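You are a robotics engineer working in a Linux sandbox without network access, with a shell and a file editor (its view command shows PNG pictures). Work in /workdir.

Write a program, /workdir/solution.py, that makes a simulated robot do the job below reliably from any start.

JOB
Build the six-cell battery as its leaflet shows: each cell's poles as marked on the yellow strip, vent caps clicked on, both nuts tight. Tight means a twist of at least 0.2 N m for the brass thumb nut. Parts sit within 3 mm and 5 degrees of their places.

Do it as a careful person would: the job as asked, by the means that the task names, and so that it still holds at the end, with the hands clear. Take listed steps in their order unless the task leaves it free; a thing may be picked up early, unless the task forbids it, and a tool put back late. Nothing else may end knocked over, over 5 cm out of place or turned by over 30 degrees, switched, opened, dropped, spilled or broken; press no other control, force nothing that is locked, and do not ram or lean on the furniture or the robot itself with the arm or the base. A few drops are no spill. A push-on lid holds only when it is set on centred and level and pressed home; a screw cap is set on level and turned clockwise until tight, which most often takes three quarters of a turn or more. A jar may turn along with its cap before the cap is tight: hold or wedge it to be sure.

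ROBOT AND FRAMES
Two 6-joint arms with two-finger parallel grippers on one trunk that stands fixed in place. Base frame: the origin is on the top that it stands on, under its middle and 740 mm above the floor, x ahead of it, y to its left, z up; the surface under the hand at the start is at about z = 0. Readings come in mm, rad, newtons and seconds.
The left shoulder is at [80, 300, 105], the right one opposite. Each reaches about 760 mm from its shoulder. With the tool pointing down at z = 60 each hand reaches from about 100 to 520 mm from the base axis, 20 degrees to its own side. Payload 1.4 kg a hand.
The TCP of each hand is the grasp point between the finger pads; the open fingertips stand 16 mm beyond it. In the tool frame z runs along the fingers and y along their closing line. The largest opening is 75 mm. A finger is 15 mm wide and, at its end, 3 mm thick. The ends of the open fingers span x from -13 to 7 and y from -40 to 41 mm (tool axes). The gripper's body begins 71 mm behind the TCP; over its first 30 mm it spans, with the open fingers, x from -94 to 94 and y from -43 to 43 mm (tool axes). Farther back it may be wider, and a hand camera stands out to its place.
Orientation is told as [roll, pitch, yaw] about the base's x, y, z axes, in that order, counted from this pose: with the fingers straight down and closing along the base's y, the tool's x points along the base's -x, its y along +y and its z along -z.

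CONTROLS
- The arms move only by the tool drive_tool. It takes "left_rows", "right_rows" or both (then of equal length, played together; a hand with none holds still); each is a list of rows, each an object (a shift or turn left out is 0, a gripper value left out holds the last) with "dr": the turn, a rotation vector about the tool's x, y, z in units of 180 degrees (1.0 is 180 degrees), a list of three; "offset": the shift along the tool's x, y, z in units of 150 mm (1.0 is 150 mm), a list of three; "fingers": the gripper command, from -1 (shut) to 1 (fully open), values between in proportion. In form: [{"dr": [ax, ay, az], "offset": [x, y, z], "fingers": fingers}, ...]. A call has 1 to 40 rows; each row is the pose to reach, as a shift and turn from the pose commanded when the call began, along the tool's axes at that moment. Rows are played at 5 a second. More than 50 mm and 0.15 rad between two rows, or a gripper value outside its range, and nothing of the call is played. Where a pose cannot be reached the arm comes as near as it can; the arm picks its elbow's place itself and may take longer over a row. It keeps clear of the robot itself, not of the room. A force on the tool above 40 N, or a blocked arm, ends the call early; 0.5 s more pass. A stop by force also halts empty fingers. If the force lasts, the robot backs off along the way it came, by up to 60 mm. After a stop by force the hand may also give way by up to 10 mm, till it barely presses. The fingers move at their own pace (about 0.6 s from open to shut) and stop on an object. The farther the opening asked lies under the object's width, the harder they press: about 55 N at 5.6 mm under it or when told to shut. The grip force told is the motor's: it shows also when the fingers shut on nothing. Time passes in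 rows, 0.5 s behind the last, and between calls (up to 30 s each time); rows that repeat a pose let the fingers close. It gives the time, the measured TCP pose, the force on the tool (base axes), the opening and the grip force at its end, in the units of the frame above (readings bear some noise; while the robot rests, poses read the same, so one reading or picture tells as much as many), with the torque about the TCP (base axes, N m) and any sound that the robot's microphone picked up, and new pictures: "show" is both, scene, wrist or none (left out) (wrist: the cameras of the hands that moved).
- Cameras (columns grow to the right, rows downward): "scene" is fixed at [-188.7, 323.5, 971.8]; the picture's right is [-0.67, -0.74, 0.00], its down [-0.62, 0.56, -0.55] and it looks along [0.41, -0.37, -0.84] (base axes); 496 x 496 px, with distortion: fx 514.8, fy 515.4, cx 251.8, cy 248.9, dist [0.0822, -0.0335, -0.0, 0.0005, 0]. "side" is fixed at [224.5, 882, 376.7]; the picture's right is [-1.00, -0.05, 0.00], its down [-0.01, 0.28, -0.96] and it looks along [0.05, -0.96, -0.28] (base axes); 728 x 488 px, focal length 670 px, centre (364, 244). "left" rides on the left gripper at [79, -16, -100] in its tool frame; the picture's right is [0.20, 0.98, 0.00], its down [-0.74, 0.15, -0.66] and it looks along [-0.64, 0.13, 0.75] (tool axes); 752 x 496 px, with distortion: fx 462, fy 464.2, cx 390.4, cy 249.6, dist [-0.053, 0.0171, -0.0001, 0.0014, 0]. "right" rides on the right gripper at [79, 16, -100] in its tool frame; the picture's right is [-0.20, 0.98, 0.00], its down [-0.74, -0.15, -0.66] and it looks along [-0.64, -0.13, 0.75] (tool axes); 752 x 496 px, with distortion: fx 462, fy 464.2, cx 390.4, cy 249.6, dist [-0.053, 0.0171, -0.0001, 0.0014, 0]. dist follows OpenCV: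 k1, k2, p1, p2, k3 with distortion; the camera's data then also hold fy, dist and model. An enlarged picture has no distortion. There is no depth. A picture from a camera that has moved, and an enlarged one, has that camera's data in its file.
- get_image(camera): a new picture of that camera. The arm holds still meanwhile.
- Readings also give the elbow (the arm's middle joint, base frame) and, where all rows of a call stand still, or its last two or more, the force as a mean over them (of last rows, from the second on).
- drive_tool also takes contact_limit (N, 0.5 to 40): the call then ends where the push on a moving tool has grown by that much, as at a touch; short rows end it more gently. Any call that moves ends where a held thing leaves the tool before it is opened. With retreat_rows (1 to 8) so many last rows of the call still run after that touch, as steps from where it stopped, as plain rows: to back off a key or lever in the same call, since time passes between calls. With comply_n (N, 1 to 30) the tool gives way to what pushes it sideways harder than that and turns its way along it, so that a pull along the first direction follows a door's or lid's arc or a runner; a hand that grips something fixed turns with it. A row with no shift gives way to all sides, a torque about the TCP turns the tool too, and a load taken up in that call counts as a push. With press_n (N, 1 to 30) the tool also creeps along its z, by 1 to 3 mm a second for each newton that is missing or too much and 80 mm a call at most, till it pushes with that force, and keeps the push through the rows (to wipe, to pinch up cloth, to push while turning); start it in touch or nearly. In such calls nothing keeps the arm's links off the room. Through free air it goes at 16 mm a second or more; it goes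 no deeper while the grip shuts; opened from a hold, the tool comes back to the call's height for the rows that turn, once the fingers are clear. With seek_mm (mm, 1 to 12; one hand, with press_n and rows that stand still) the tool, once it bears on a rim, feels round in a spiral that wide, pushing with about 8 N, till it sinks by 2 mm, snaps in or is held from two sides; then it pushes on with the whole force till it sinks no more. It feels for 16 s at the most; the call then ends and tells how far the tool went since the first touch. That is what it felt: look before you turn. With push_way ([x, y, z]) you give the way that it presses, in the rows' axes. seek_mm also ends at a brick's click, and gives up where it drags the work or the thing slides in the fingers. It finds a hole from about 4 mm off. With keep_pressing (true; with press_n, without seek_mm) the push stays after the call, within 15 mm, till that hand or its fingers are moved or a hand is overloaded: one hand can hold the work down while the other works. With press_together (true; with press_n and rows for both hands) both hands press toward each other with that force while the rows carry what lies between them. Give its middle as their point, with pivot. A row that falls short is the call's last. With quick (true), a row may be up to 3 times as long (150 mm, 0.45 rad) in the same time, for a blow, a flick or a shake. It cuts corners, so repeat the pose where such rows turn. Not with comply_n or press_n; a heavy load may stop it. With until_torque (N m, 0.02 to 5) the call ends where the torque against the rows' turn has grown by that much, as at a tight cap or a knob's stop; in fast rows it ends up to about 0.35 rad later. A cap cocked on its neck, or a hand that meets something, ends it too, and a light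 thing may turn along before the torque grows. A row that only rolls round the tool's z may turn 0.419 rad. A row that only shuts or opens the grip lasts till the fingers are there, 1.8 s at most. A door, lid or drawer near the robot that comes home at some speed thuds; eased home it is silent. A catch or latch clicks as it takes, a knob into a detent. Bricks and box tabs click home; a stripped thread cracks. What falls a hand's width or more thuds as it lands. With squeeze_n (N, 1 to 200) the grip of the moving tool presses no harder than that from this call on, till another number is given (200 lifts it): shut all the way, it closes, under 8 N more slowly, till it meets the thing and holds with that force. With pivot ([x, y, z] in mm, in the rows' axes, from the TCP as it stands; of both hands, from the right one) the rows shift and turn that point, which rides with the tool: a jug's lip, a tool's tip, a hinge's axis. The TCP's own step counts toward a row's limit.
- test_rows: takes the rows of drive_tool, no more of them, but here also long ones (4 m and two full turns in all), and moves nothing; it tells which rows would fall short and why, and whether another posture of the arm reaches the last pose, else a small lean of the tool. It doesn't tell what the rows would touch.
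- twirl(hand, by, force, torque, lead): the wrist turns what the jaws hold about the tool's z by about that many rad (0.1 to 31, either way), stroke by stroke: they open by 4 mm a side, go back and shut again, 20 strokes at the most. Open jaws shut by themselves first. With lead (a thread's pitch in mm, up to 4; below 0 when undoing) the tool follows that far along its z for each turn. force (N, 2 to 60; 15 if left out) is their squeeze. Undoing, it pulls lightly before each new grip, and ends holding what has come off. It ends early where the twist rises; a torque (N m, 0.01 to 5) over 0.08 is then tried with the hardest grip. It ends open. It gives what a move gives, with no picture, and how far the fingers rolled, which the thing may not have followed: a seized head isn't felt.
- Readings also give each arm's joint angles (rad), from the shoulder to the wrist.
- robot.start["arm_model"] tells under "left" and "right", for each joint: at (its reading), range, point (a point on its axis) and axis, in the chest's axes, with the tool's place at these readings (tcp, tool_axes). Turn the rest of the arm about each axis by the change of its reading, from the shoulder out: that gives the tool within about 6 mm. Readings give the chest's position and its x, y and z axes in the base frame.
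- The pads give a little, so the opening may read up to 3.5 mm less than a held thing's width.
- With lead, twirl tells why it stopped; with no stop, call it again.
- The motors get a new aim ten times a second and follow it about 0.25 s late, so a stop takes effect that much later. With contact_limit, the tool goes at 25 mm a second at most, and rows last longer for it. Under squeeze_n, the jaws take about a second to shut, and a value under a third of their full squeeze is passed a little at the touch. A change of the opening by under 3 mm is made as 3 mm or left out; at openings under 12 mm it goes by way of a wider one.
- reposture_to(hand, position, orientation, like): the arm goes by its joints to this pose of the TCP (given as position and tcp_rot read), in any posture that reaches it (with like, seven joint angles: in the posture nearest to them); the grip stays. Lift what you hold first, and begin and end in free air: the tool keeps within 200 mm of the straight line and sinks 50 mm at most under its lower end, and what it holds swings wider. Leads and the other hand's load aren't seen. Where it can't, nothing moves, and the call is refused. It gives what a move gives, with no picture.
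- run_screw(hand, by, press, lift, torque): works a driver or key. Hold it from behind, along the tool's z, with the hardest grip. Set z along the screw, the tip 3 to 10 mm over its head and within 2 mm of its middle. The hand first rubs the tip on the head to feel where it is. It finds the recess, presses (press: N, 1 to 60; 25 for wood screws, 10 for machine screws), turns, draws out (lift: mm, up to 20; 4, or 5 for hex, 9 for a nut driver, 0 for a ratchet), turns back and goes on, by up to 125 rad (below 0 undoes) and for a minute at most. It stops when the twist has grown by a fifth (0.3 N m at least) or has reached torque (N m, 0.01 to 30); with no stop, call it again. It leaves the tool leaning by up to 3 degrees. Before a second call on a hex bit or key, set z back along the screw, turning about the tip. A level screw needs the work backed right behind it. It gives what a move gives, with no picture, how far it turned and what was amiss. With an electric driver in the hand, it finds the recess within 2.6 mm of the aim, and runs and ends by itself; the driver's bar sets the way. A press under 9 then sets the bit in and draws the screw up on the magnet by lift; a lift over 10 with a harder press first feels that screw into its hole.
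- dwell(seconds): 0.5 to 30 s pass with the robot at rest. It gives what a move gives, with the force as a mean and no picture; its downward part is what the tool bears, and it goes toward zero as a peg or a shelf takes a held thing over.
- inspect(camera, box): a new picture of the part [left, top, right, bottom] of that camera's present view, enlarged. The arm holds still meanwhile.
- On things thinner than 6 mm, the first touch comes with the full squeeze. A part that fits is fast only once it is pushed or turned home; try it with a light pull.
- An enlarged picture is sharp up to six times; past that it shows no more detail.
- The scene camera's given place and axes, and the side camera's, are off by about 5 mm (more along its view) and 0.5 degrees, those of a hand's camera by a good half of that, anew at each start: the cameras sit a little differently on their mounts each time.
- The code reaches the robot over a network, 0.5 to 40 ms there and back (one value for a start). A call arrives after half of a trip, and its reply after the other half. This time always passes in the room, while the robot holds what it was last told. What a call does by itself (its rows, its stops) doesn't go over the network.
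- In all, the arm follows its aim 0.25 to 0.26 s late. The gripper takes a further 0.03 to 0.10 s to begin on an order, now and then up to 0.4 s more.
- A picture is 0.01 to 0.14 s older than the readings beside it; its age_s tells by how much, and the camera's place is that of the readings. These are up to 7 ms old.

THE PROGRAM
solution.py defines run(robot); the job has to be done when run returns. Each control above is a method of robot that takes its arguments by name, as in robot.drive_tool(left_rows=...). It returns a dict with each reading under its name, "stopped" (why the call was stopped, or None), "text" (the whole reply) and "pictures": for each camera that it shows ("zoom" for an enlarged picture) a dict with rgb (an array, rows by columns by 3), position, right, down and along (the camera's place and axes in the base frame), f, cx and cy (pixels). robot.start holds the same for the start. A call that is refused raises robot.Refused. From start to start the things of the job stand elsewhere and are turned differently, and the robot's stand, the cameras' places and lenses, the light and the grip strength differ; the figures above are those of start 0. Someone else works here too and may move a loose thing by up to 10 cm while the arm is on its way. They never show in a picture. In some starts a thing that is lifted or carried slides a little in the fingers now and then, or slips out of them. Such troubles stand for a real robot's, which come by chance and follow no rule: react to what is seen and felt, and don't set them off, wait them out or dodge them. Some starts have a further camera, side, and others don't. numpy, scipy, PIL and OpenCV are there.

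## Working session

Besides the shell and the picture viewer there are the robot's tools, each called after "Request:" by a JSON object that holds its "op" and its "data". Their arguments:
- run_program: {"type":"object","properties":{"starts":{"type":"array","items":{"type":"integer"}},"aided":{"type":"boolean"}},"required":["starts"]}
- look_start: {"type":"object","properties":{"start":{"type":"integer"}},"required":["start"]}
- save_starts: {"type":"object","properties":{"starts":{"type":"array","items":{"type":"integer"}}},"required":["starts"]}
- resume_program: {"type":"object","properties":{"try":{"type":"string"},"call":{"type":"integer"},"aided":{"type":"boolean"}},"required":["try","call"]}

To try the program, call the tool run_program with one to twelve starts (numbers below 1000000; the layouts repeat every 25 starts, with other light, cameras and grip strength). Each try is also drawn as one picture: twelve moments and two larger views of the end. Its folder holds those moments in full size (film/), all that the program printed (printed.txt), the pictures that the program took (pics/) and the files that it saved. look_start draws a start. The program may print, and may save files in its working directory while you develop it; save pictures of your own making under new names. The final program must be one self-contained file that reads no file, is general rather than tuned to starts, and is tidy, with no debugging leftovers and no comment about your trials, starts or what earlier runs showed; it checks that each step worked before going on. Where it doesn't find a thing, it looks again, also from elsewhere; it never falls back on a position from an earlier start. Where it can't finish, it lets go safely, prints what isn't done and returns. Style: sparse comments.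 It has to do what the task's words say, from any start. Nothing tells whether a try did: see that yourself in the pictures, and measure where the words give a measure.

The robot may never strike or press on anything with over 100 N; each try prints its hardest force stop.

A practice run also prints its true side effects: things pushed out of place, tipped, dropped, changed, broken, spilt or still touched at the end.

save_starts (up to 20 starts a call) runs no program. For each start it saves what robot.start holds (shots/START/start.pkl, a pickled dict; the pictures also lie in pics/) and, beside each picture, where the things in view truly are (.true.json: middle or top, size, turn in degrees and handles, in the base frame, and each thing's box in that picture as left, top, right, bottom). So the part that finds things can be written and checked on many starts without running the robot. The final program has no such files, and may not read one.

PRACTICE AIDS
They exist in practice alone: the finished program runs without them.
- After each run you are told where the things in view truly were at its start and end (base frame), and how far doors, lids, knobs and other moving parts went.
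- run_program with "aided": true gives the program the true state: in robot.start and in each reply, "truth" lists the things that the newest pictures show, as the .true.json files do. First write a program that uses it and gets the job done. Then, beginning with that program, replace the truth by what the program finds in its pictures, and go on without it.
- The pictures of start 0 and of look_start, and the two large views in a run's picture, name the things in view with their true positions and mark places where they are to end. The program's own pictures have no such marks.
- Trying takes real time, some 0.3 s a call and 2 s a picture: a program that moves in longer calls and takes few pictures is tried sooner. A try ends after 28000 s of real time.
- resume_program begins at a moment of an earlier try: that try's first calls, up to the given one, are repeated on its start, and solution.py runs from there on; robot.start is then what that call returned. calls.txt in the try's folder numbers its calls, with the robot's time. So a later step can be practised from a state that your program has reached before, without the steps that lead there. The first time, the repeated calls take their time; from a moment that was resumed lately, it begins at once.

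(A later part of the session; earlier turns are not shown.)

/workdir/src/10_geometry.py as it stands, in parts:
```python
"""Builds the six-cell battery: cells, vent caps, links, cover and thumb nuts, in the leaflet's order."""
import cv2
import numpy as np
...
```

```bash
cd /workdir; cat src/60_world.py
```

```text
# ---------------------------------------------------------------- the table and what stands on it

COUNT = dict(leaflet=1, carrier=1, cell=6, cover=1, link=5, cap=6, nut=2)
WEIGHT = dict(cell=1.5, cover=0.8, link=0.2, cap=0.02, nut=0.5)
# To find a part: its telling stuff, the least area of that (mm2), turns to try, how far to look round it, in what steps.
CLUES = dict(leaflet=(PAPER, 9000, np.arange(-24, 25, 8), (70, 130), 14), carrier=(BLUE, 2500, np.arange(0, 180, 8), (100, 20), 10),
             cell=(RED, 120, np.arange(0, 360, 20), (8, 8), 4), cover=(BLACK, 450, np.arange(0, 180, 9), (30, 6), 6),
             link=(ORANGE, 90, np.arange(0, 180, 15), (5, 5), 2.5), cap=(YELLOW, 60, [0], (4, 4), 2),
             nut=(BRASS, 100, [0], (8, 8), 2))
# How a part that has fallen over can lie on the table: the axes that it tips about, and the angles.
FALLEN = dict(cell=([X, -X, Y, -Y], [90]), cap=([Y], [90, 180]), nut=([Y], [47, 90, 180]), link=([X], [90, 180]), cover=([X], [120]))


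def tipped(kind, angles):
    return [SHAPES[kind].laid(axis, deg) for deg in angles for axis in FALLEN[kind][0][:4 if deg else 1]]


def corners(box):
    return np.array([(x, y, z) for x in box[[0, 3]] for y in box[[1, 4]] for z in box[[2, 5]]])


class Thing(Frame):
    """A part. Its pose counts from its holder: a hand, another part, or (None) the table."""

    def __init__(self, belief, kind, T, cov):
        super().__init__(belief, T, cov)
        self.kind, self.shape, self.holder, self.lost, self.fit = kind, SHAPES[kind], None, False, None
        self.failures = self.moves = self.sightings = self.misses = 0

    def guess(self):
        return super().guess() if self.holder is None else self.holder.guess() @ super().guess()

    def where(self):
        return self.T if self.holder is None else self.holder.where() @ self.T

    def pass_to(self, holder):
        self.become(self.guess() if holder is None else holder.guess().inv() @ self.guess())
        self.holder = holder

    def middle(self):
        return move(self.where(), self.shape.middle)

    def fallen(self):
        return lean(self.where()) > 20 * DEG

    def resting(self, mm, deg, up=0.05, tilt=0.05):
        """The covariance of a part that may have slid and turned on the table."""
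        A = adjoint(inv(self.where()) @ pose(self.middle()))
        return A @ spread((mm, mm, up), (tilt, tilt, deg)) @ A.T

    def sliding(self, mm, deg):
        """The covariance of a held part that may have slid between the fingers."""
        A = adjoint(inv(self.T) @ pose(6 * Z))
        return A @ spread((mm, 1, mm), (3, deg, 3)) @ A.T


class Floor:
    """Which squares of the table have been seen bare, or covered by something that is no part."""
    STEP, ORIGIN = 10.0, np.array([-90.0, -900])

    def __init__(self):
        self.grid = np.dstack([np.moveaxis(np.indices((88, 180)), 0, -1) * self.STEP + self.ORIGIN, np.zeros((88, 180))])
        self.votes, self.searched = np.zeros((88, 180)), np.zeros((2, 88, 180))
        self.lo, self.hi = np.array([-999, -440.0]), np.array([600, 440.0])
        self.survey()

    def at(self, layer, P):
        i = np.clip(np.rint((P[..., :2] - self.ORIGIN) / self.STEP), 0, np.array(layer.shape) - 1).astype(int)
        return layer[i[..., 0], i[..., 1]]

    def inside(self, mm):
        return ((self.grid[..., :2] > self.lo + mm) & (self.grid[..., :2] < self.hi - mm)).all(-1)

    def near(self, thing, mm):
        middle, size, angle = cv2.minAreaRect(np.float32(move(thing.where(), thing.shape.bulk)[:, :2]))
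        P = move(inv(flat(*middle, angle * DEG)), self.grid)[..., :2]
        return norm(np.maximum(abs(P) - np.array(size) / 2, 0)) < mm

    def take(self, view, eye, unhidden):
        P = move(inv(eye), self.grid)
        uv, coarse = view.pixels(P), norm(P) / view.focal[0]
        seen = (P[..., 2] > 30) & (view.at(unhidden, uv) > 0) & (norm(P) < 4 * eye[2, 3]) & (coarse < 6)
        t = tint(view.at(view.rgb, uv))
        wood = (abs(t[..., 0] - 0.225) < 0.06) & (abs(t[..., 1] - 0.47) < 0.115) & (t[..., 2] > -1.1)
        self.votes = np.clip(self.votes + seen * np.where(wood, 1.5, -1), -2, 3)
        free = cv2.erode(unhidden, np.ones((15, 15)))
        for searched, height in zip(self.searched, (10, LID)):
            P = move(inv(eye), self.grid + height * Z)
            sharp = np.clip(1.9 - norm(P) / view.focal[0], 0, 1) * np.clip(2 * (eye[2, 3] - height) / norm(P), 0, 1)
            searched += (P[..., 2] > 30) * view.at(free, view.pixels(P)) * sharp
        self.survey()

    def survey(self):
        """The table's bounds, beyond which walls may stand, and the heights to keep above."""
        bare = cv2.morphologyEx(np.uint8(self.votes > 0), cv2.MORPH_OPEN, np.ones((3, 3)))
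        _, patch, stats, _ = cv2.connectedComponentsWithStats(cv2.dilate(bare, np.ones((7, 7))))
        bare = bare & (stats[patch, 4] > 500)
        if bare.sum() > 500:
            xs, ys = np.nonzero(bare.sum(1) > 7)[0], np.nonzero(bare.sum(0) > 7)[0]
            self.lo[1], self.hi = min(self.grid[0, ys[0], 1] - 4, -440), np.maximum(self.grid[xs[-1], ys[-1], :2] + 4, (600, 440))
        covered = np.uint8(self.inside(15) & (self.votes < 0) & (self.grid[..., 0] > 180))
        solid = cv2.morphologyEx(covered, cv2.MORPH_OPEN, np.ones((5, 5)))
        self.height = np.where(solid, 100 + 20 * cv2.distanceTransform(solid, cv2.DIST_L2, 3), 0)
        self.apart = np.minimum(cv2.distanceTransform(1 - solid, cv2.DIST_L2, 5), 99) * self.STEP - 5
        self.height = cv2.dilate(self.height, np.ones((9, 9)))


class World:
    def __init__(self, belief):
        self.belief, self.things, self.floor, self.upsets = belief, [], Floor(), []
        self.strip, self.marks = 0.0, np.zeros((2, 6))
        self.scales = {kind: Numbers(belief, np.eye(1) * (0.15 / shape.size) ** 2) for kind, shape in SHAPES.items()}
        self.scales['link'].shift(0.008)

    def all(self, kind):
        return [t for t in self.things if t.kind == kind and not t.lost]

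    def loose(self, kind):
        return [t for t in self.all(kind) if t.holder is None]

    def missing(self):
        return [kind for kind, count in COUNT.items() if len(self.all(kind)) < count]

    def shown(self):
        return [t for t in self.things if not t.lost and not getattr(t.holder, 'lost', False)]

    def forget(self, thing):
        thing.lost = True
        if thing.sightings > 2:
            self.upsets.append((thing.middle()[:2], 250))
        self.floor.searched[:, self.floor.near(thing, 110)] = 0
        if thing.kind != 'carrier':
            self.things.remove(thing)
            thing.drop()

    def upset(self, place):
        """Whether things hereabouts may have fallen over."""
        return any(norm(place[:2] - middle) < radius for middle, radius in self.upsets)

    def others(self, eye, but=None):
        return [(t.shape, inv(eye) @ t.where()) for t in self.shown() if t is not but]

    def fit(self, view, camera, thing, extra=0):
        eye = camera()
        guess = eye.inv() @ thing.guess()
        sight, scale = move(guess.T, thing.shape.key), self.scales[thing.kind]
        far, ray = norm(sight), np.r_[sight @ guess.T[:3, :3], 0, 0, 0]
        guess = Guess(pose(scale.value * sight) @ guess.T, guess.A + np.outer(ray, scale.A))
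        blur = spread(far / 900, 0.08 + far / 3000) + np.outer(ray, ray) * (0.2 * far / view.focal[0] / thing.shape.size) ** 2
        fit = Fit(view, thing.shape, guess.T, self.belief.cov(guess) + blur + extra, self.others(eye.T, thing))
        fit.guess, fit.blur = guess, blur
        fit.good = fit.count >= 20 and fit.surprise < 40 and fit.score > min(0.42 + 0.006 * fit.surprise, 0.52)
        return fit

    def accept(self, thing, fit):
        self.belief.learn(fit.guess, fit.shift, fit.info, fit.blur)
        thing.fit, thing.misses, thing.sightings = fit, 0, thing.sightings + 1

    def see(self, view, camera, most=9, wanted=()):
        """Fits the known things that show. Returns those that fitted and those that are plainly not there."""
        eye, sizes = inv(camera().T), {}
        for thing in self.shown():
            thing.fit = None
            uv = view.pixels(move(eye @ thing.where(), thing.shape.edges[::5, :3]))
            shows = view.at(view.clear, uv) > 0
            if (shows.mean() > 0.1 or thing in wanted and shows.sum() > 3) and (thing.kind != 'leaflet' or view.fixed):
                sizes[thing] = norm(np.ptp(uv[shows], axis=0)) * (1.5 if thing.kind == 'carrier' else 1)
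        chosen = sorted(sizes, key=lambda t: (t not in wanted, -sizes[t]))[:most]
        good, failed = [], []
        for thing in sorted(chosen, key=lambda t: (t.kind == 'leaflet', -sizes[t])):
            if sizes[thing] > 14:
                fit = self.fit(view, camera, thing)
                (good if fit.good else failed).append(thing)
                if fit.good:
                    self.accept(thing, fit)
        gone = []
        for thing in failed:
            fit = self.fit(view, camera, thing)
            ways = ([thing.resting(7, 8 if thing.shape.size < 100 else 3)] if thing.holder is None else
                    [thing.sliding(3, 8), thing.sliding(8, 18)] if isinstance(thing.holder, Arm) else [])
            for wider in ways:
                if not fit.good and fit.share > 0.3:
                    wide = self.fit(view, camera, thing, wider)
                    if wide.good and wide.score > max(0.6, fit.score + 0.1):
                        thing.loosen(wider)
                        fit = wide
            if fit.good:
                self.accept(thing, fit)
                good.append(thing)
            elif fit.share > 0.5 and sizes[thing] > 20:
                thing.misses += 1
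                gone += [thing] * bool(fit.score < 0.36 or thing.misses > 3)
        return good, gone

    def find(self, view, camera, kinds):
        """Looks for parts that aren't known yet, wherever their colour shows. A cell that lies may show its black end alone."""
        found, clues = [], [(kind, *CLUES[kind][:2]) for kind in kinds] + [('cell', BLACK, 200)] * ('cell' in kinds)
        for kind, stuff, least in clues:
            weight = view.like(stuff)
            if kind in ('leaflet', 'carrier'):
                weight = cv2.morphologyEx(weight, cv2.MORPH_CLOSE, np.ones((5, 5)))
            for uv, area in sorted(zip(*view.spots(weight, 12)), key=lambda spot: -spot[1])[:14 * (len(self.belief.free) > 11)]:
                eye, ray = camera().T, view.rays(uv)
                down = -(eye[:3, :3] @ ray)[2]
                far = (eye[2, 3] - SHAPES[kind].key[2]) / max(down, 1e-3)
                place, area = move(eye, ray * far), area * (far / view.focal[0]) ** 2
                upset = kind in FALLEN and kind in self.missing() and self.upset(place)
                if down < 0.25 or far < 40 or area < least / (1 + upset) or norm(place[:2]) > 950 or place[0] > 740:
                    continue
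                if stuff != CLUES[kind][0] and not upset:
                    continue
                likely = kind in self.missing() and min([norm(t.middle() - place) for t in self.shown()], default=0) < 350 or kind == 'carrier'
                if kind != 'leaflet' and (far > (0.8, 1.6)[bool(likely)] * view.focal[0] * (1 + SHAPES[kind].size / 40) or area > 25 * least):
                    continue
                first, explained = np.inf, False
                for other in self.shown():
                    T = inv(eye) @ other.where()
                    (depth,), (made_of,) = other.shape.cast(inv(T)[:3, 3], ray[None] @ T[:3, :3], -1.5)
                    alike = made_of == stuff or other.kind == kind and other.fit and other.fit.score > 0.6
                    explained |= depth < far + 400 if alike else depth < far + 8 and (made_of == PAPER or not upset)
                    first = min(first, depth)
                if explained:
                    continue
                thing = self.try_out(view, camera, kind, stuff, ray, upset, max(eye[2, 3] - first * down, 0))
                if thing:
                    found.append(self.enter(thing))
                    if COUNT[kind] == 1:
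                        break
        return found

    def placings(self, view, eye, kind, stuff, ray, rests, height):
        """Poses on that ray in which a part's colours match the picture, the best first."""
        shape, (yaws, reach, step) = SHAPES[kind], CLUES[kind][2:]
        near = [(s, T) for s, T in self.others(eye) if norm(np.cross(ray, move(T, s.middle))) < s.size + 2 * shape.size]
        shifts = np.mgrid[-reach[0]:reach[0] + 1:step, -reach[1]:reach[1] + 1:step].reshape(2, -1).T
        way, tries = eye[:3, :3] @ ray, []

        def onto_ray(yaw, rest, key):
            T = flat(0, 0, yaw * DEG, height)
            key = move(T @ rest, key)
            T[:2, 3] = (eye[:3, 3] + way * (key[2] - eye[2, 3]) / way[2] - key)[:2]
            return T

        for rest in rests:
            lying = kind in FALLEN and lean(rest) > 0
            for yaw in np.arange(0, 360, np.diff(yaws)[0] if len(yaws) > 1 else 30) if lying and (len(yaws) > 1 or lean(rest) < 3) else yaws:
                T = onto_ray(yaw, rest, shape.key)
                line = Outline(view, shape, inv(eye) @ T @ rest, near, 100, cut=False)
                if len(line.P) > 15 and (line.inner == stuff).sum() > 2 * lying - 1:
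                    T = onto_ray(yaw, rest, line.P[line.inner == stuff].mean(0)) if lying else T
                    uv, n, _ = line.project(view, inv(eye) @ T @ rest)
                    spots = view.pixels(move(inv(eye) @ T, move(rest, line.P) + np.c_[shifts, 0 * shifts[:, 0]][:, None]))
                    score = line.match(view, spots, n, max(1.5, 0.6 * step * view.focal[0] / norm(move(T @ rest, shape.key) - eye[:3, 3])))
                    tries += [(score[i], T @ flat(*shifts[i]) @ rest) for i in np.argsort(-score)[:1 + (shape.size > 100)]]
        return [T for score, T in sorted(tries, key=lambda t: -t[0]) if score > 0.4]

    def try_out(self, view, camera, kind, stuff, ray, upset, height, least=0.62):
        """A part on that ray that fits the picture, if any. Where things are upset it may lie, lean, or be at that height."""
        shape, (yaws, _, step), eye = SHAPES[kind], CLUES[kind][2:], camera().T
        groups = [([pose(R=turn(Y * 29 * DEG * (kind == 'leaflet')))], 0, False, 3 if shape.size > 100 else 2)]
        if upset:
            groups += [([rest], 0, False, 2) for rest in tipped(kind, FALLEN[kind][1])]
            groups += [(tipped(kind, (0, 30, 60, 90, 120, 180)), h, True, 6) for h in {0, height * (height > 4)}]
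        thing, best = Thing(self.belief, kind, np.eye(4), np.zeros((6, 6))), None
        for rests, h, loose, count in groups:
            handicap = loose * (0.04 if shape.size > 50 else 0.1)
            tries = self.placings(view, eye, kind, stuff, ray, rests, h)[:count] if least + handicap < 0.9 else []
            while tries:
                thing.T = tries.pop(0)
                turning = 0.6 * np.diff(yaws)[0] if len(yaws) > 1 else 18 if 0 < lean(thing.T) < 3 else 0.1
                cov = thing.resting(1.2 * step, turning, *(8, 15) * loose) + spread(0, (0, kind == 'leaflet', 0))
                thing.restart(thing.T, cov)
                fit = self.fit(view, camera, thing)
                if loose and fit.score > 0.3:
                    thing.restart(eye @ fit.T, cov := cov / 4)
                    fit = self.fit(view, camera, thing)
                lowest = move(eye @ fit.T, shape.edges[:, :3])[:, 2].min()
                if fit.good and fit.share > 0.45 and fit.score - handicap > least and (not loose or -5 < lowest < h + 25):
                    best, least = (fit, thing.T, cov), fit.score - handicap + 0.01
                    if kind == 'carrier':
                        tries += [eye @ fit.T @ flat(k * PITCH, 0) for k in (-1, 1)]
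        if best is None:
            return thing.drop()
        thing.restart(*best[1:])
        self.accept(thing, best[0])
        return thing

    def rethink(self, view, camera, thing):
        """From afar a small part that has fallen over looks like one that stands; a near picture tells."""
        thing.lost, ray = True, unit(move(inv(camera().T), thing.middle()))
        height = move(thing.where(), thing.shape.bulk)[:, 2].min()
        least = max(thing.fit.score + 0.05, 0.62) if thing.fit else 0.62
        other = self.try_out(view, camera, thing.kind, CLUES[thing.kind][0], ray, True, max(height, 0), least)
        thing.lost = False
        if other and other.where()[:3, 2] @ thing.where()[:3, 2] < 0.94:
            self.forget(thing)
            self.enter(other)
        elif other:
            other.drop()

    def enter(self, thing):
        """Adds a newly found part; a known one that it overlaps must have been moved."""
        around = self.floor.near(thing, 15 + 0.6 * min(thing.shape.hi[2], 110))
        self.floor.votes[around] = np.maximum(self.floor.votes[around], 0)
        same = [t for t in self.things if t.kind == thing.kind]
        if same and thing.kind == 'carrier':
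            flip = flat(0, 0, np.pi * (same[0].T[:2, 0] @ thing.T[:2, 0] < 0))
            same[0].become(thing.guess() @ flip)
            same[0].lost, same[0].fit = False, thing.fit
            thing.drop()
            return same[0]
        same.sort(key=lambda other: norm(other.middle() - thing.middle()))
        stale = [other for other in same if other.holder is None and other.fit is None]
        if same and norm(same[0].middle() - thing.middle()) < 0.9 * min(thing.shape.hi - thing.shape.lo):
            if same[0] not in stale or not same[0].misses:
                thing.drop()
                return same[0]
            self.forget(same[0])
        elif stale and len(same) > COUNT[thing.kind]:
            self.forget(stale[0])
        self.things.append(thing)
        return thing

    def unhidden(self, view, eye):
        layer = view.clear.copy()
        for thing in self.shown():
            T, shape = inv(eye) @ thing.where(), thing.shape
            for box in shape.hull if thing.kind in ('carrier', 'cover') else [np.r_[shape.lo, shape.hi]]:
                view.hide(move(T, corners(box)), 3, layer)
        return layer

    def read_strip(self, view, eye, carrier):
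        """Counts on which long side the yellow strip shows, and which of its marks are red."""
        ring = 7.6 * np.array([(1, 0, 1), (1, 0, -1), (-1, 0, 1), (-1, 0, -1)]) / 2 ** 0.5
        xs = (np.arange(6) - 2.5) * PITCH
        for k, side in enumerate((-1, 1)):
            marks = np.c_[xs, np.full(6, 31.6 * side), np.full(6, 25.3)]
            P = move(inv(eye) @ carrier.where(), marks[:, None] + np.r_[ring, 16 * np.array([X, -X])])
            rays = unit(P).reshape(-1, 3)
            depth = np.min([s.cast(inv(T)[:3, 3], rays @ T[:3, :3])[0] for s, T in self.others(eye)], 0).reshape(6, 6)
            facing = -side * unit(P) @ (inv(eye) @ carrier.where())[:3, 1]
            uv = view.pixels(P)
            shows = (depth > norm(P) - 2) & (view.at(view.clear, uv) > 0) & (facing * view.focal[0] / norm(P) > 0.2)
            t = tint(view.at(view.rgb, uv))
            yellow = shows * np.clip((t[..., 1] - 0.5) * 4, -1, 1)
            self.strip -= side * yellow[:, 4:].sum()
            self.marks[k] += (shows * np.clip((t[..., 0] - 0.5) * 4, -1, 1))[:, :4].sum(1) * (yellow[:, 4:].sum() > 0)
```

```bash
cd /workdir; cat src/40_belief.py src/50_arm.py; cat dev/hooks.py dev/why.py
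```

```text
# ---------------------------------------------------------------- what is believed, and how firmly

class Guess:
    """A pose, and how a nudge of it follows from the belief's unknowns."""

    def __init__(self, T, A):
        self.T, self.A = T, A

    def __matmul__(self, other):
        if isinstance(other, Guess):
            return Guess(self.T @ other.T, adjoint(inv(other.T)) @ self.A + other.A)
        return Guess(self.T @ other, adjoint(inv(other)) @ self.A)

    def inv(self):
        return Guess(inv(self.T), -adjoint(self.T) @ self.A)


class Belief:
    """A Kalman filter over the cameras' places, the arms' errors and the parts' poses."""
    SIZE = 300

    def __init__(self):
        self.P, self.unknowns, self.free = np.zeros((self.SIZE, self.SIZE)), [], list(range(self.SIZE))

    def cov(self, guess):
        return guess.A @ self.P @ guess.A.T

    def learn(self, guess, shift, info, blur):
        """Takes in a fit that was made under the guess's covariance plus blur."""
        gain = self.P @ guess.A.T
        S = guess.A @ gain + blur
        step = gain @ np.linalg.solve(S, shift)
        self.P -= gain @ np.linalg.solve(np.eye(len(S)) + info @ S, info) @ gain.T
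        self.P = (self.P + self.P.T) / 2
        for unknown in self.unknowns:
            unknown.shift(step[unknown.at])

    def measure(self, guess, miss, noise):
        """Takes in a direct reading of what the guess's rows stand for."""
        S, info = self.cov(guess) + 1e-6 * np.eye(len(miss)), np.diag(np.asarray(noise, float) ** -2)
        self.learn(guess, S @ np.linalg.solve(S + np.linalg.inv(info), miss), info, 1e-6 * np.eye(len(miss)))


class Numbers:
    def __init__(self, belief, cov):
        self.belief, self.value = belief, np.zeros(len(cov))
        self.at, belief.free = belief.free[:len(cov)], belief.free[len(cov):]
        self.A = np.eye(belief.SIZE)[self.at]
        belief.unknowns.append(self)
        self.loosen(cov)

    def shift(self, step):
        self.value = self.value + step

    def loosen(self, cov):
        self.belief.P[np.ix_(self.at, self.at)] += cov

    def fade(self, keep):
        self.belief.P[self.at] *= keep
        self.belief.P[:, self.at] *= keep
        self.value = self.value * keep

    def drop(self):
        self.fade(0)
        self.belief.unknowns.remove(self)
        self.belief.free = self.belief.free + self.at


class Frame(Numbers):
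    def __init__(self, belief, T, cov):
        super().__init__(belief, cov)
        self.T = T

    def shift(self, step):
        self.T = self.T @ nudge(step)

    def guess(self):
        return Guess(self.T, self.A)

    def become(self, guess):
        P = self.belief.P
        P[self.at] = guess.A @ P
        P[:, self.at] = P @ guess.A.T
        self.T = pose(guess.T[:3, 3], square(guess.T[:3, :3]))

    def restart(self, T, cov):
        self.fade(0)
        self.loosen(cov)
        self.T = T


# ---------------------------------------------------------------- one arm

PARK = np.array([0, -0.9, 2.1, 1.3, 0, 0])


class Arm:
    """Where an arm truly is, as learnt from pictures, and how far its joints trail their commands."""
    STIFF = np.array([80, 80, 80, 10, 10, 10]) * 1000.0
    SLACK = spread(0.5, 0.15)
    MIDDLE = np.array([0, 0.2, 1.3, 1.1, 0, 0])

    def __init__(self, belief, start, name):
        self.name, self.side = name, 1 if name == 'left' else -1
        self.chain = Chain(start['arm_model'][name], start['chest position'])
        self.stand = Frame(belief, pose(self.chain.base), spread((6, 6, 3), (0.7, 0.7, 0.3)))
        self.bend = Numbers(belief, np.diag(np.r_[0.008, 0.008, 0.008, 0.04, 0.04, 0.05, [0.004] * 6] ** 2))
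        self.tip = Frame(belief, np.eye(4), spread((0.4, 0.4, 1), 0.15))
        self.slack = Frame(belief, np.eye(4), self.SLACK)
        self.mount = Frame(belief, camera_mount(self.side), spread(2.6, 0.25))
        self.body = hand_balls(self.side)
        self.band = np.array([6, 15, 14, 13, 11, 10]) * 1e-3
        self.bias = np.zeros(6)
        self.q, self.held, self.opening, self.gripped, self.adrift = None, None, 75.0, 0.0, False
        self.read(start)
        self.aimed, self.rest, self.perched = self.q.copy(), PARK, [PARK]

    def read(self, reply):
        get = lambda key: reply[f'{self.name}_{key}']
        roll, pitch, yaw = get('tcp_rot')
        q = self.chain.solve(pose(get('position'), spin(2, yaw) @ spin(1, pitch) @ spin(0, roll) @ DOWN))[0]
        rough = self.chain.joints(get('joint angles'))
        q = q if abs(q - rough).max() < 0.02 else rough
        if self.q is not None and abs(q - self.q).max() > 2e-4:
            keep = np.exp(-norm(q - self.q) / 0.6 - 0.15)
            self.slack.fade(keep)
            self.slack.T = nudge(keep * nudge_of(self.slack.T))
            self.slack.loosen((1 - keep ** 2) * self.SLACK)
        self.q, self.width = q, get('grip_width')
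        self.posture = dict(hand=self.name, position=get('position'), orientation=get('tcp_rot'), like=get('joint angles'))
        self.force, self.torque = np.array(get('wrist_force')), np.array(get('wrist_torque'))

    def bent(self, q):
        return self.bend.value[:6] + self.bend.value[6:] * (q - self.MIDDLE)

    def links(self, q):
        points, T = self.chain.links(q + self.bent(q))
        stand = self.stand.T @ pose(-self.chain.base)
        return move(stand, points), stand @ T @ self.tip.T @ self.slack.T

    def where(self, q=None):
        return self.links(self.q if q is None else q)[1]

    def solve(self, T):
        q, room = self.chain.solve(pose(self.chain.base) @ inv(self.stand.T) @ T @ inv(self.tip.T @ self.slack.T))
        inside = self.chain.room(q)
        q = q - self.bent(q)
        return q, np.minimum(self.chain.room(q), np.where(room < inside, room, 9))

    def guess(self):
        q = self.q + self.bent(self.q)
        J = self.chain.jacobian(q)
        joints = Guess(self.chain.tool(q), np.c_[J, J * (self.q - self.MIDDLE)] @ self.bend.A)
        return self.stand.guess() @ pose(-self.chain.base) @ joints @ self.tip.guess() @ self.slack.guess()

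    def camera(self):
        return self.guess() @ self.mount.guess()

    def balls(self, q, opening):
        """Balls that fill the hand and then the arm, for each row of joint angles: middles and radii."""
        q = np.atleast_2d(q)
        points, T = self.links(q)
        hand = np.vstack([FINGER_BALLS, FINGER_BALLS * (1, -1, 1, 1), self.body])
        spreading = np.repeat([Y, -Y, 0 * Y], [len(FINGER_BALLS), len(FINGER_BALLS), len(self.body)], 0)
        shoulder, elbow, wrist, knuckle = points[:, :, None]
        ahead = lambda a: (spin(2, q[:, 0]) @ spin(1, a) @ -X)[:, None]
        crank, motor = elbow + 60 * ahead(q[:, 1] + q[:, 2]), ahead(q[:, 1:4].sum(1))
        t = np.linspace(0, 1, 6)[:, None]
        parts = [carry(T, hand[:, :3] + np.reshape(opening, (-1, 1, 1)) / 2 * spreading), knuckle + 62 * motor,
                 (2 * knuckle + wrist) / 3 + 35 * motor, crank + t * (wrist - crank), shoulder + t * (elbow - shoulder)]
        return np.concatenate(parts, 1), np.r_[hand[:, 3], 39, 40, 46, 40, 38, 38, 38, 43, 45, 38, 35, 35, 38, 44]

    def strain(self, q, force, point=np.zeros(3)):
        """How far the commands must lead the joints for a force (N, base axes) at a point of the tool."""
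        local = self.chain.tool(q)[:3, :3].T @ force
        return self.chain.jacobian(q).T @ np.r_[local, np.cross(point, local)] / self.STIFF

    def sag(self, q):
        if self.held is None:
            return self.bias
        return self.bias + self.strain(q, Z * WEIGHT[self.held.kind], move(self.held.T, self.held.shape.middle))

    def commands(self, Q):
        """Commands that lead a run of joint angles by each joint's friction."""
        lead, rows = np.clip(self.aimed - self.q - self.sag(self.q), -self.band, self.band), []
        for before, q in zip([self.q, *Q], Q):
            lead = np.clip(lead + 4 * (q - before), -self.band, self.band)
            rows.append(q + self.sag(q) + lead)
        return np.array(rows)

    def learn_friction(self, moved):
        way = np.sign(moved) * (abs(moved) > 0.003)
        miss = np.clip(self.aimed - self.q - self.sag(self.q) - way * self.band, -0.012, 0.012) * abs(way)
        self.bias = self.bias + 0.3 * miss
        self.band = np.clip(self.band + 0.12 * way * miss, 0.003, 0.03)
        self.adrift |= abs(self.bias).max() > 0.022

    def rows(self, C):
        here = inv(self.chain.tool(self.aimed))
        steps = [nudge_of(here @ T) for T in self.chain.tool(C)]
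        fingers = float(np.clip(self.opening / 37.5 - 1, -1, 1))
        return [dict(offset=(s[:3] / 150).tolist(), dr=(s[3:] / np.pi).tolist(), fingers=fingers) for s in steps]

    def lengths(self, Q):
        """The way along rows of joint angles, counted in rows at full speed."""
        T = self.chain.tool(Q)
        cos = (np.einsum('nij,nij->n', T[1:, :3, :3], T[:-1, :3, :3]) - 1) / 2
        mm, rad = norm(np.diff(T[:, :3, 3], axis=0)), np.arccos(np.clip(cos, -1, 1))
        return np.r_[0, np.cumsum(np.maximum.reduce([mm / 42, rad / 0.13, abs(np.diff(Q, axis=0)).max(1) / 0.17]))]

    def dense(self, Q, step):
        Q = np.vstack([np.linspace(a, b, 6, endpoint=False) for a, b in zip(Q, Q[1:])] + [Q[-1]])
        s = self.lengths(Q)
        return between(np.linspace(0, s[-1], 2 + int(s[-1] / step)), s, Q)

    def paced(self, Q, speed):
        """A path from here, cut into rows, gentle at both ends."""
        Q = self.dense(np.vstack([self.q, Q]), 0.05)
        s = self.lengths(Q)
        for n in range(2, 999):
            steps = np.minimum(np.minimum(0.3 * np.arange(1, n + 1), 0.1 * 1.8 ** np.arange(n)[::-1]), speed)
            if steps.sum() >= s[-1]:
                return between(np.cumsum(steps) * s[-1] / steps.sum(), s, Q)

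    def playable(self, C):
        """Commands with rows put in where a step is too long."""
        C = np.vstack([self.aimed, C])
        while (long := np.nonzero(np.diff(self.lengths(C)) > 1.1)[0]).size:
            C = np.insert(C, long + 1, (C[long] + C[long + 1]) / 2, 0)
        return C[1:]

    def levelled(self, Q):
        """A path with the wrist turned so that the held part stays as upright as at its ends."""
        v = spin(2, Q[:, 5]) @ (DOWN @ self.held.T[:3, 2])
        pitch = np.pi - np.arctan2(v[:, 0], norm(v[:, 1:])) - Q[:, 1] - Q[:, 2]
        level = np.clip(np.c_[pitch, np.arctan2(v[:, 1], v[:, 2])], self.chain.low[3:5] + 0.05, self.chain.high[3:5] - 0.05)
        ends = (Q[:, 3:5] - level)[[0, -1]]
        return np.c_[Q[:, :3], level + np.linspace(*ends, len(Q)), Q[:, 5]]

    def column(self, parts, grasps, rises):
        """Joint angles that hold parts at heights over their poses, leaning outward as little as reach demands.

        Returns the angles and the leans (inf: out of reach), by part and height."""
        T = np.repeat((parts @ grasps)[:, None], len(rises), 1)
        T[..., 2, 3] += rises
        pivot = parts[:, None, :3, 3] + np.outer(rises, Z)
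        out = T[..., :3, 3] - T[..., :3, :3] @ self.chain.TIP - self.chain.base
        facing = spin(2, np.arctan2(out[..., 1], out[..., 0]))
        Q, leans = np.zeros(T.shape[:2] + (6,)), np.full(T.shape[:2], np.inf)
        for angle in np.r_[0:12:1.5, 12:50:3] * DEG:
            left = np.isinf(leans)
            if left.any():
                R, Tl = facing[left] @ turn(-Y * angle) @ facing[left].swapaxes(1, 2), T[left]
                Tl[:, :3, 3] -= pivot[left]
                Tl[:, :3] = R @ Tl[:, :3]
                Tl[:, :3, 3] += pivot[left]
                Q[left], room = self.solve(Tl)
                leans[left] = np.where(room > 0.035, angle, np.inf)
        return Q, leans


# ======== dev hooks
import pickle, time, os, traceback, gzip
np.set_printoptions(precision=2, suppress=True, linewidth=200)
import sys, types, builtins
_m=types.ModuleType('sol'); sys.modules['sol']=_m
for _k,_v in list(globals().items()):
    if isinstance(_v,type) and _v.__module__==__name__: _v.__module__='sol'; setattr(_m,_k,_v)
_f=open('log.txt','w')
def print(*a,**k):
    builtins.print(*a,file=_f,flush=True,**k)
    if str(a[0]).startswith('Trying'): D.troubles+=1
    if str(a[0]).startswith(('Not done','The battery')): builtins.print(str(a[0])[:120])
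class D: troubles=0; patience=9; most=1900; n=0; t=0; pics=0; save=True; truth=None; verbose=True; t0=time.time(); log=[]; tints=[]
def canvas(v):
    im=np.clip(v.rgb[:,:,::-1],0,255).astype(np.uint8).copy(); im[v.clear==0]=im[v.clear==0]//2+np.uint8([40,0,40]); return im
def draw(im,v,fit,txt):
    if not hasattr(fit,'line'): return
    uv=v.pixels(move(fit.T,fit.line.P))
    for p,h in zip(uv,fit.hit): cv2.circle(im,tuple(int(x) for x in np.round(p*16)),13,(0,255,0) if h>.5 else (255,0,255),-1,cv2.LINE_AA,4)
    cv2.putText(im,txt,tuple(int(x) for x in uv.mean(0)+[10,-10]),0,.5,(255,255,0) if fit.good else (0,0,255),1,cv2.LINE_AA)
class Spy:
    def __init__(s,r): s.r=r; s.start=r.start; s.Refused=r.Refused
    def __getattr__(s,k):
        f=getattr(s.r,k)
        def g(**kw):
            r=f(**kw); D.n+=1; D.t=r.get('time_s',D.t); D.last=r
            if r.get('truth'): D.truth=r['truth']
            if r.get('stopped'): print('   STOP',D.n,r['stopped'])
            for l in r['text'].split('\n'):
                if 'sound' in l.lower() or 'heard' in l.lower(): print('   SOUND',D.n,l[:150])
            return r
        return g
def wrapm(cls,name):
    def deco(f):
        old=getattr(cls,name); setattr(cls,name,lambda s,*a,**k:f(old,s,*a,**k))
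    return deco
FITS={}
@wrapm(World,'fit')
def _(old,s,view,camera,thing,*a):
    f=old(s,view,camera,thing,*a)
    if hasattr(f,'line') and not view.fixed and f.hit.mean()>.6 and f.count>20 and norm(f.T[:3,3])<260:
        uv,n,_=f.line.project(view,f.T); k=np.nonzero(f.hit>.7)[0][::3]; D.tints.append(np.c_[f.line.inner[k],tint(view.at(view.rgb,(uv-2.5*n)[k]))].astype(np.float16))
    if thing not in FITS or f.score>FITS[thing].score or f.good: FITS[thing]=f
    return f
@wrapm(World,'forget')
def _(old,s,t): print('   forget',t.kind,t.where()[:3,3]); return old(s,t)
@wrapm(World,'enter')
def _(old,s,t): print('   found',t.kind,t.middle()[:2].round(),'z %.0f up'%t.middle()[2],t.where()[2,:3],'%.2f'%t.fit.score,'call',D.n); return old(s,t)
@wrapm(Rig,'take_in')
def _(old,s,view,*a,**k):
    FITS.clear(); r=old(s,view,*a,**k)
    if D.save:
        im=canvas(view)
        for t,f in FITS.items(): draw(im,view,f,'%s %.2f'%(t.kind[:3],f.score))
        cv2.putText(im,str(D.n),(5,20),0,.7,(255,255,255),2); cv2.imwrite('v%04d.jpg'%D.n,im,[1,80])
    if D.verbose: print('   look',D.n,'S' if view.fixed else 'W',' '.join('%s%s%.0f'%(t.kind[:3],'=' if f.good else '!',100*f.score) for t,f in FITS.items()))
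    return r
@wrapm(Rig,'drive')
def _(old,s,arm,C,**k):
    q,c=arm.q.copy(),arm.aimed.copy(); b=(arm.band.copy(),arm.sag(arm.q).copy())
    try: return old(s,arm,C,**k)
    finally: D.log.append(dict(n=D.n,t=D.t,arm=arm.name,q0=q,c0=c,C=np.array(C)[-4:],rows=len(C),q=arm.q.copy(),band=b[0],sag=b[1],F=arm.force,Tq=arm.torque,w=arm.width,held=arm.held and arm.held.kind))
@wrapm(Rig,'settle')
def _(old,s,arm,goal,point,within,*a,**k):
    e=lambda:np.r_[move(goal,point)-move(arm.where(),point),turn_of(goal@inv(arm.where()))/DEG]; e0=e(); n=D.n; r=old(s,arm,goal,point,within,*a,**k)
    if D.verbose: print('   settle',n,D.n-n,e0.round(1),'->',e().round(1),r)
    return r
def dump(obj,name):
    rig=getattr(obj,'rig',obj); r=rig.robot; rig.robot=None
    for v in rig.frames.values(): v.rgb=v.code=None
    try: pickle.dump((obj,D.n),gzip.open(name,"wb",1))
    finally: rig.robot=r
def save_world(rig,robot):
    W=rig.world
    pickle.dump(robot.start.get('truth'),open('truth.pkl','wb'))
    pickle.dump(dict(things=[(t.kind,t.where()) for t in W.shown()],floor=W.floor.__dict__,strip=W.strip,marks=W.marks,arms=[dict(stand=a.stand.T,bend=a.bend.value,mount=a.mount.T) for a in rig.arms]),open('world.pkl','wb'))
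def tell(cls,name,fmt):
    @wrapm(cls,name)
    def _(old,s,*a,**k):
        t=time.process_time(); n=D.n
        r=old(s,*a,**k); x=fmt(s,r,*a)
        if x is not None: print('  %s %d-%d %.1fs'%(name,n,D.n,time.process_time()-t),x)
        return r
def tiltof(T): return np.degrees(np.arcsin(np.clip(-T[2,0],-1,1)))
tell(Planner,'choose',lambda s,r,*a:'none' if r[0]==np.inf else 'cost %.1f %s %s at %s -> %s'%(r[0],r[1].name,r[2].kind,r[2].where()[:2,3].round(),[(p.name,*p.where()[:2,3].round().tolist(),round(lean(p.T)/DEG)) if p.holder is None else p.name for p in r[3]]))
tell(Job,'hold',lambda s,r,arm,p:'w %.1f q %s'%(arm.width,arm.q))
tell(Job,'take',lambda s,r,arm,p,l:'w %.1f in hand %s %s'%(arm.width,p.T[:3,3],p.T[:3,2]))
tell(Job,'insert',lambda s,r,arm,p,pl,seat:'%s %s off %s rel %s F %s q %s'%(pl.name,r,np.array(s.offset(p,seat())),p.where()[:3,3]-seat()[:3,3],arm.force,arm.q))
tell(Job,'check',lambda s,r,arm,p,pl,t:'%s off %s rel %s'%(pl.name,np.array(s.offset(p,pl.where()@t)),(inv(pl.where())@p.where())[:3,3]))
tell(Space,'route',lambda s,r,*a:'margin %.0f'%(r[1]*18) if r[1]<1 else None)
@wrapm(Job,'advance')
def _(old,s):
    if D.n>D.most or D.troubles>D.patience: raise SystemError('too long')
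    dump(s,'job%04d.pkl'%D.n); print('ADVANCE',D.n,'t=%.0f'%D.t,'cpu=%.0f'%time.process_time(),'done',sum(bool(p.part) for l in s.steps for p in l),'things',len(s.world.things)); return old(s)
def resumed(robot,path):
    job,D.n=pickle.load(gzip.open(path)); job.rig.robot=Spy(robot)
    for t in job.world.things: t.shape=SHAPES[t.kind]; t.__dict__.setdefault('misses',0); t.__dict__.setdefault('sightings',5)
    for a in job.rig.arms: a.__dict__.setdefault('adrift',False)
    job.world.__dict__.setdefault('upsets',[]); job.__dict__.setdefault('doubt',False); job.__dict__.setdefault('whole',set(FALLEN)); job.planner.__dict__.setdefault('barred',[]); job.planner.__dict__.setdefault('askew',False)
    for l in job.steps:
        for p in l: p.__dict__.setdefault('rest',p.T)
    for i,t in list(enumerate(job.world.things))[::-1]:
        if t.holder is None and any(o.kind==t.kind and norm(o.middle()-t.middle())<8 for o in job.world.things[:i]): job.world.things.remove(t); t.drop()
    want=[float(l.split()[1]) for l in open(os.path.dirname(path)+'/calls.txt') if l.split()[0]==str(D.n)][0]; D.t=robot.start['time_s']
    if abs(want-D.t)>.25: raise SystemError('replay diverged %.1f %.1f'%(want,D.t))
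    for a in job.rig.arms: a.read(robot.start)
    return job
def play(job):
    try:
        try: job.build()
        except Trouble as e: print('Giving up:',e); builtins.print('Giving up:',e)
        job.finish()
    except Exception as e: print(traceback.format_exc()); builtins.print(repr(e))
    print('END',D.n,D.t,'real %.0f'%(time.time()-D.t0)); finish(job)
TQ=[]
@wrapm(Job,'torque')
def _(old,s,*a):
    r=old(s,*a); TQ.append(r); return r
def _w(s,r,arm,nut,*a):
    t=np.array(TQ); TQ.clear(); return 'torque %.2f h %.2f %s'%(r,nut.T[2,3]-NUT_SEAT,(100*t).round().astype(int))
tell(Job,'wring',_w)
tell(Planner,'stroke',lambda s,r,*a:'%s %d deg tilt %.0f'%(r[0].name,5*len(r[1])-5,tiltof(r[1][0])))
@wrapm(Job,'screw')
def _(old,s,p,l):
    dump(s,'job%04d.pkl'%D.n); print('SCREW',p.name,l,D.n,D.t); return old(s,p,l)
@wrapm(Job,'recover')
def _(old,s):
    dump(s,'job%04d.pkl'%D.n); print('RECOVER',D.n,D.t,[(a.name,a.where()[:3,3].round(),a.width) for a in s.rig.arms if abs(a.q-a.rest).max()>.1]); return old(s)
def finish(job):
    pickle.dump(D.log,open('log.pkl','wb')); dump(job,'end.pkl')
    if D.tints: np.save('tints.npy',np.vstack(D.tints))
@wrapm(Job,'watch')
def _(old,s,arm,part,place):
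    r=old(s,arm,part,place)
    if place.holder and part.kind in ('cover','nut'):
        b=place.base().guess(); c=s.belief.cov((b@(inv(b.T)@part.where())).inv()@part.guess()); d=np.sqrt(np.diag(c)); n=nudge_of(inv(place.where())@part.where())
        print('   watch',r,'sd',d[:3],d[3:]/DEG,'rel',n[:3],n[3:]/DEG)
    return r
from lib import *
def why(job,arm,kind,T,entry=0.,skip=None):
    P=job.planner; grips,rises=GRIPS[kind],P.rises(kind,entry); names=['own','table','walls','clutter','other','pole']
    for s,S in enumerate(grips.turns):
        for g,G in enumerate(grips.poses):
            q,room=arm.solve(T@S@G)
            if room<-.05: continue
            Q,le=arm.column((T@S)[None],G[None],rises); load=move(inv(G),SHAPES[kind].bulk); load=np.where((rises>entry+3)[:,None,None],load,-arm.chain.TIP*.8)
            gp=job.space.gaps(arm,Q[0],grips.widths[g]+P.spare,load,skip).min(0); k=gp.argmin()
            print(arm.name,s,'w',grips.widths[g],'th %.0f'%-np.degrees(np.arcsin(G[2,0])),'room %.2f'%room,q,'lean',(le[0]/DEG).round(),'gap %.1f'%gp[k],names[k] if k<6 else k)
def mkjob(f):
    o,n=ldz(f)
    if isinstance(o,Job): return o
    rig=o; job=Job.__new__(Job); job.rig=rig; job.world,job.space,job.belief=rig.world,rig.space,rig.belief; job.planner=Planner(rig); return job
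if __name__=='__main__':
    job=mkjob(sys.argv[1]); p=np.array(sys.argv[3:5],float); t=min(job.world.all(sys.argv[2]),key=lambda t:norm(t.where()[:2,3]-p)); print(t.where()[:3,3],[x.where()[:3,3] for x in job.world.all('leaflet')])
    for a in job.rig.arms: why(job,a,t.kind,t.where(),skip=t)
```

```bash
cd /workdir; export OMP_NUM_THREADS=1; sed -i 's/^import cv2$/import itertools\n\nimport cv2/' src/10_geometry.py; head -8 src/10_geometry.py; cat dev/lib.py; cat dev/t12.py; cat dev/replay.py; cat dev/r_job.py; cat dev/sum.sh
```

```text
"""Builds the six-cell battery: cells, vent caps, links, cover and thumb nuts, in the leaflet's order."""
import itertools

import cv2
import numpy as np

cv2.setNumThreads(1)
X, Y, Z = np.eye(3)
import sys,glob,pickle,time,os
sys.path.insert(0,'/workdir/dev')
_upto=os.environ.get('UPTO','99')
for _f in sorted(glob.glob('/workdir/src/*.py')):
    if os.path.basename(_f)[:2]<=_upto: exec(compile(open(_f).read(),_f,'exec'))
from mont import mont
np.set_printoptions(precision=2,suppress=True,linewidth=170)
def ld(f): return pickle.load(open(f,'rb'))
KIND={'blue cell carrier':'carrier','wet cell':'cell','cell link':'link','vent cap':'cap','clear cover':'cover'}
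def truth(tr): return [(KIND.get(t['name'],'nut'),flat(*t['centre'][:2],t['yaw']*DEG)) for t in tr]
def canvas(v): 
    im=np.clip(v.rgb[:,:,::-1],0,255).astype(np.uint8).copy(); im[v.clear==0]=im[v.clear==0]//2+np.uint8([60,0,60]); return im
def draw(im,v,fit,txt=None,k=1):
    if not hasattr(fit,'line'): return
    uv=(v.pixels(move(fit.T,fit.line.P))+.5)*k-.5
    for p,h in zip(uv,fit.hit): cv2.circle(im,tuple(np.round(p*16).astype(int)),13,(0,255,0) if h>.5 else (255,0,255),-1,cv2.LINE_AA,4)
    cv2.putText(im,txt or '%.2f'%fit.score,tuple(uv.mean(0).astype(int)+[10,-10]),0,.5,(255,255,0),1,cv2.LINE_AA)
import types,gzip
_m=types.ModuleType('sol'); sys.modules['sol']=_m; _m.__dict__.update(globals())
def ldz(f):
    try: return pickle.load(gzip.open(f))
    except gzip.BadGzipFile: return ld(f)
from lib import *
for st in sys.argv[1:]:
    rig,n=ldz(f'/workdir/runs/011_start{st}/rig.pkl'); job=Job.__new__(Job); job.rig=rig; job.world,job.space,job.belief=rig.world,rig.space,rig.belief; job.planner=Planner(rig)
    for a in rig.arms: a.q=PARK.copy()
    print(st,rig.world.strip,rig.world.marks.round())
    rig.view_from_above=lambda *a:None
    job.lay_out()
    for places in job.steps:
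        for _ in range(12):
            op=[p for p in places if not p.part]
            if not op: break
            t=time.time(); cost,arm,part,targets,later=job.planner.choose(job.world.loose(op[0].kind),op); t=time.time()-t
            if np.isinf(cost): print('INF',op[0].name); break
            c=job.planner.at_part(arm,part)+later; s,g=np.unravel_index(c.argmin(),c.shape); pl=min(targets,key=lambda p:job.planner.at_place(arm,p,part)[:,g].min()); cc=job.planner.at_place(arm,pl,part)[:,g]
            G=GRIPS[part.kind].poses[g]
            print('  %.1fs cost %.1f'%(t,cost),arm.name,part.where()[:2,3].round(),'->',pl.name,pl.where()[:2,3].round(),'w',GRIPS[part.kind].widths[g],'tilt %.0f'%np.degrees(np.arcsin(G[2,0])))
            part.holder=pl.base(); T=pl.where()@GRIPS[part.kind].turns[cc.argmin()]; part.T=T if pl.holder is None else inv(part.holder.where())@T
            if pl.holder is None: part.moves+=1
            else: pl.part=part
from lib import *
import json
class Fake:
    def __init__(s,d):
        s.d=d; calls=[l.split() for l in open(d+'/calls.txt') if l.split()[0].isdigit()]
        s.log=ld(d+'/log.pkl'); first=s.log[0]['n']
        ns=[int(c[0]) for c in calls if c[3] in('get_image','inspect') and int(c[0])>=first-1]
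        fs=sorted(glob.glob(d+'/pics/*.png'),key=lambda f:int(os.path.basename(f).split('_')[0])); fs=[f for f in fs if not os.path.basename(f).startswith('000')]
        s.files=dict(zip(ns[::-1],fs[::-1])); s.n=None
    def shot(s):
        f=s.files[s.n]; j=json.load(open(f[:-4]+'.json')); j['rgb']=cv2.imread(f)[:,:,::-1]; return j
    def get_image(s,camera): return dict(pictures={camera:s.shot()})
    def inspect(s,camera,box): return dict(pictures=dict(zoom=s.shot()))
    def goto(s,job,n):
        s.n=n; job.rig.robot=s; last=None
        for a in job.rig.arms:
            e=[l for l in s.log if l['arm']==a.name and l['n']<n]
            if e:
                if abs(a.q-e[-1]['q']).max()>2e-4: a.slack.fade(0.); a.slack.T=np.eye(4); a.slack.loosen(a.SLACK)
                a.q,a.width=e[-1]['q'],e[-1]['w']
        name=os.path.basename(s.files[n])[:-4].split('_',1)[1]
        return {a.name:a for a in job.rig.arms}.get(name)
def load(f):
    job,n=ldz(f)
    for t in job.world.things: t.shape=SHAPES[t.kind]; t.__dict__.setdefault('misses',0); t.__dict__.setdefault('sightings',5)
    job.world.__dict__.setdefault('upsets',[])
    for a in job.rig.arms: a.__dict__.setdefault('adrift',False)
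    return job
def run(robot): play(Job(Spy(robot)))
#!/bin/bash
for d in /workdir/runs/$1; do echo "== $(basename $d)"; grep -h "Trying\|Giving\|STOP\|Not done\|The battery\|^END\|Error\|RECOVER\|insert.* False\|heard: [^s]\|not back" $d/log.txt | cut -c1-${2:-170}; done
```

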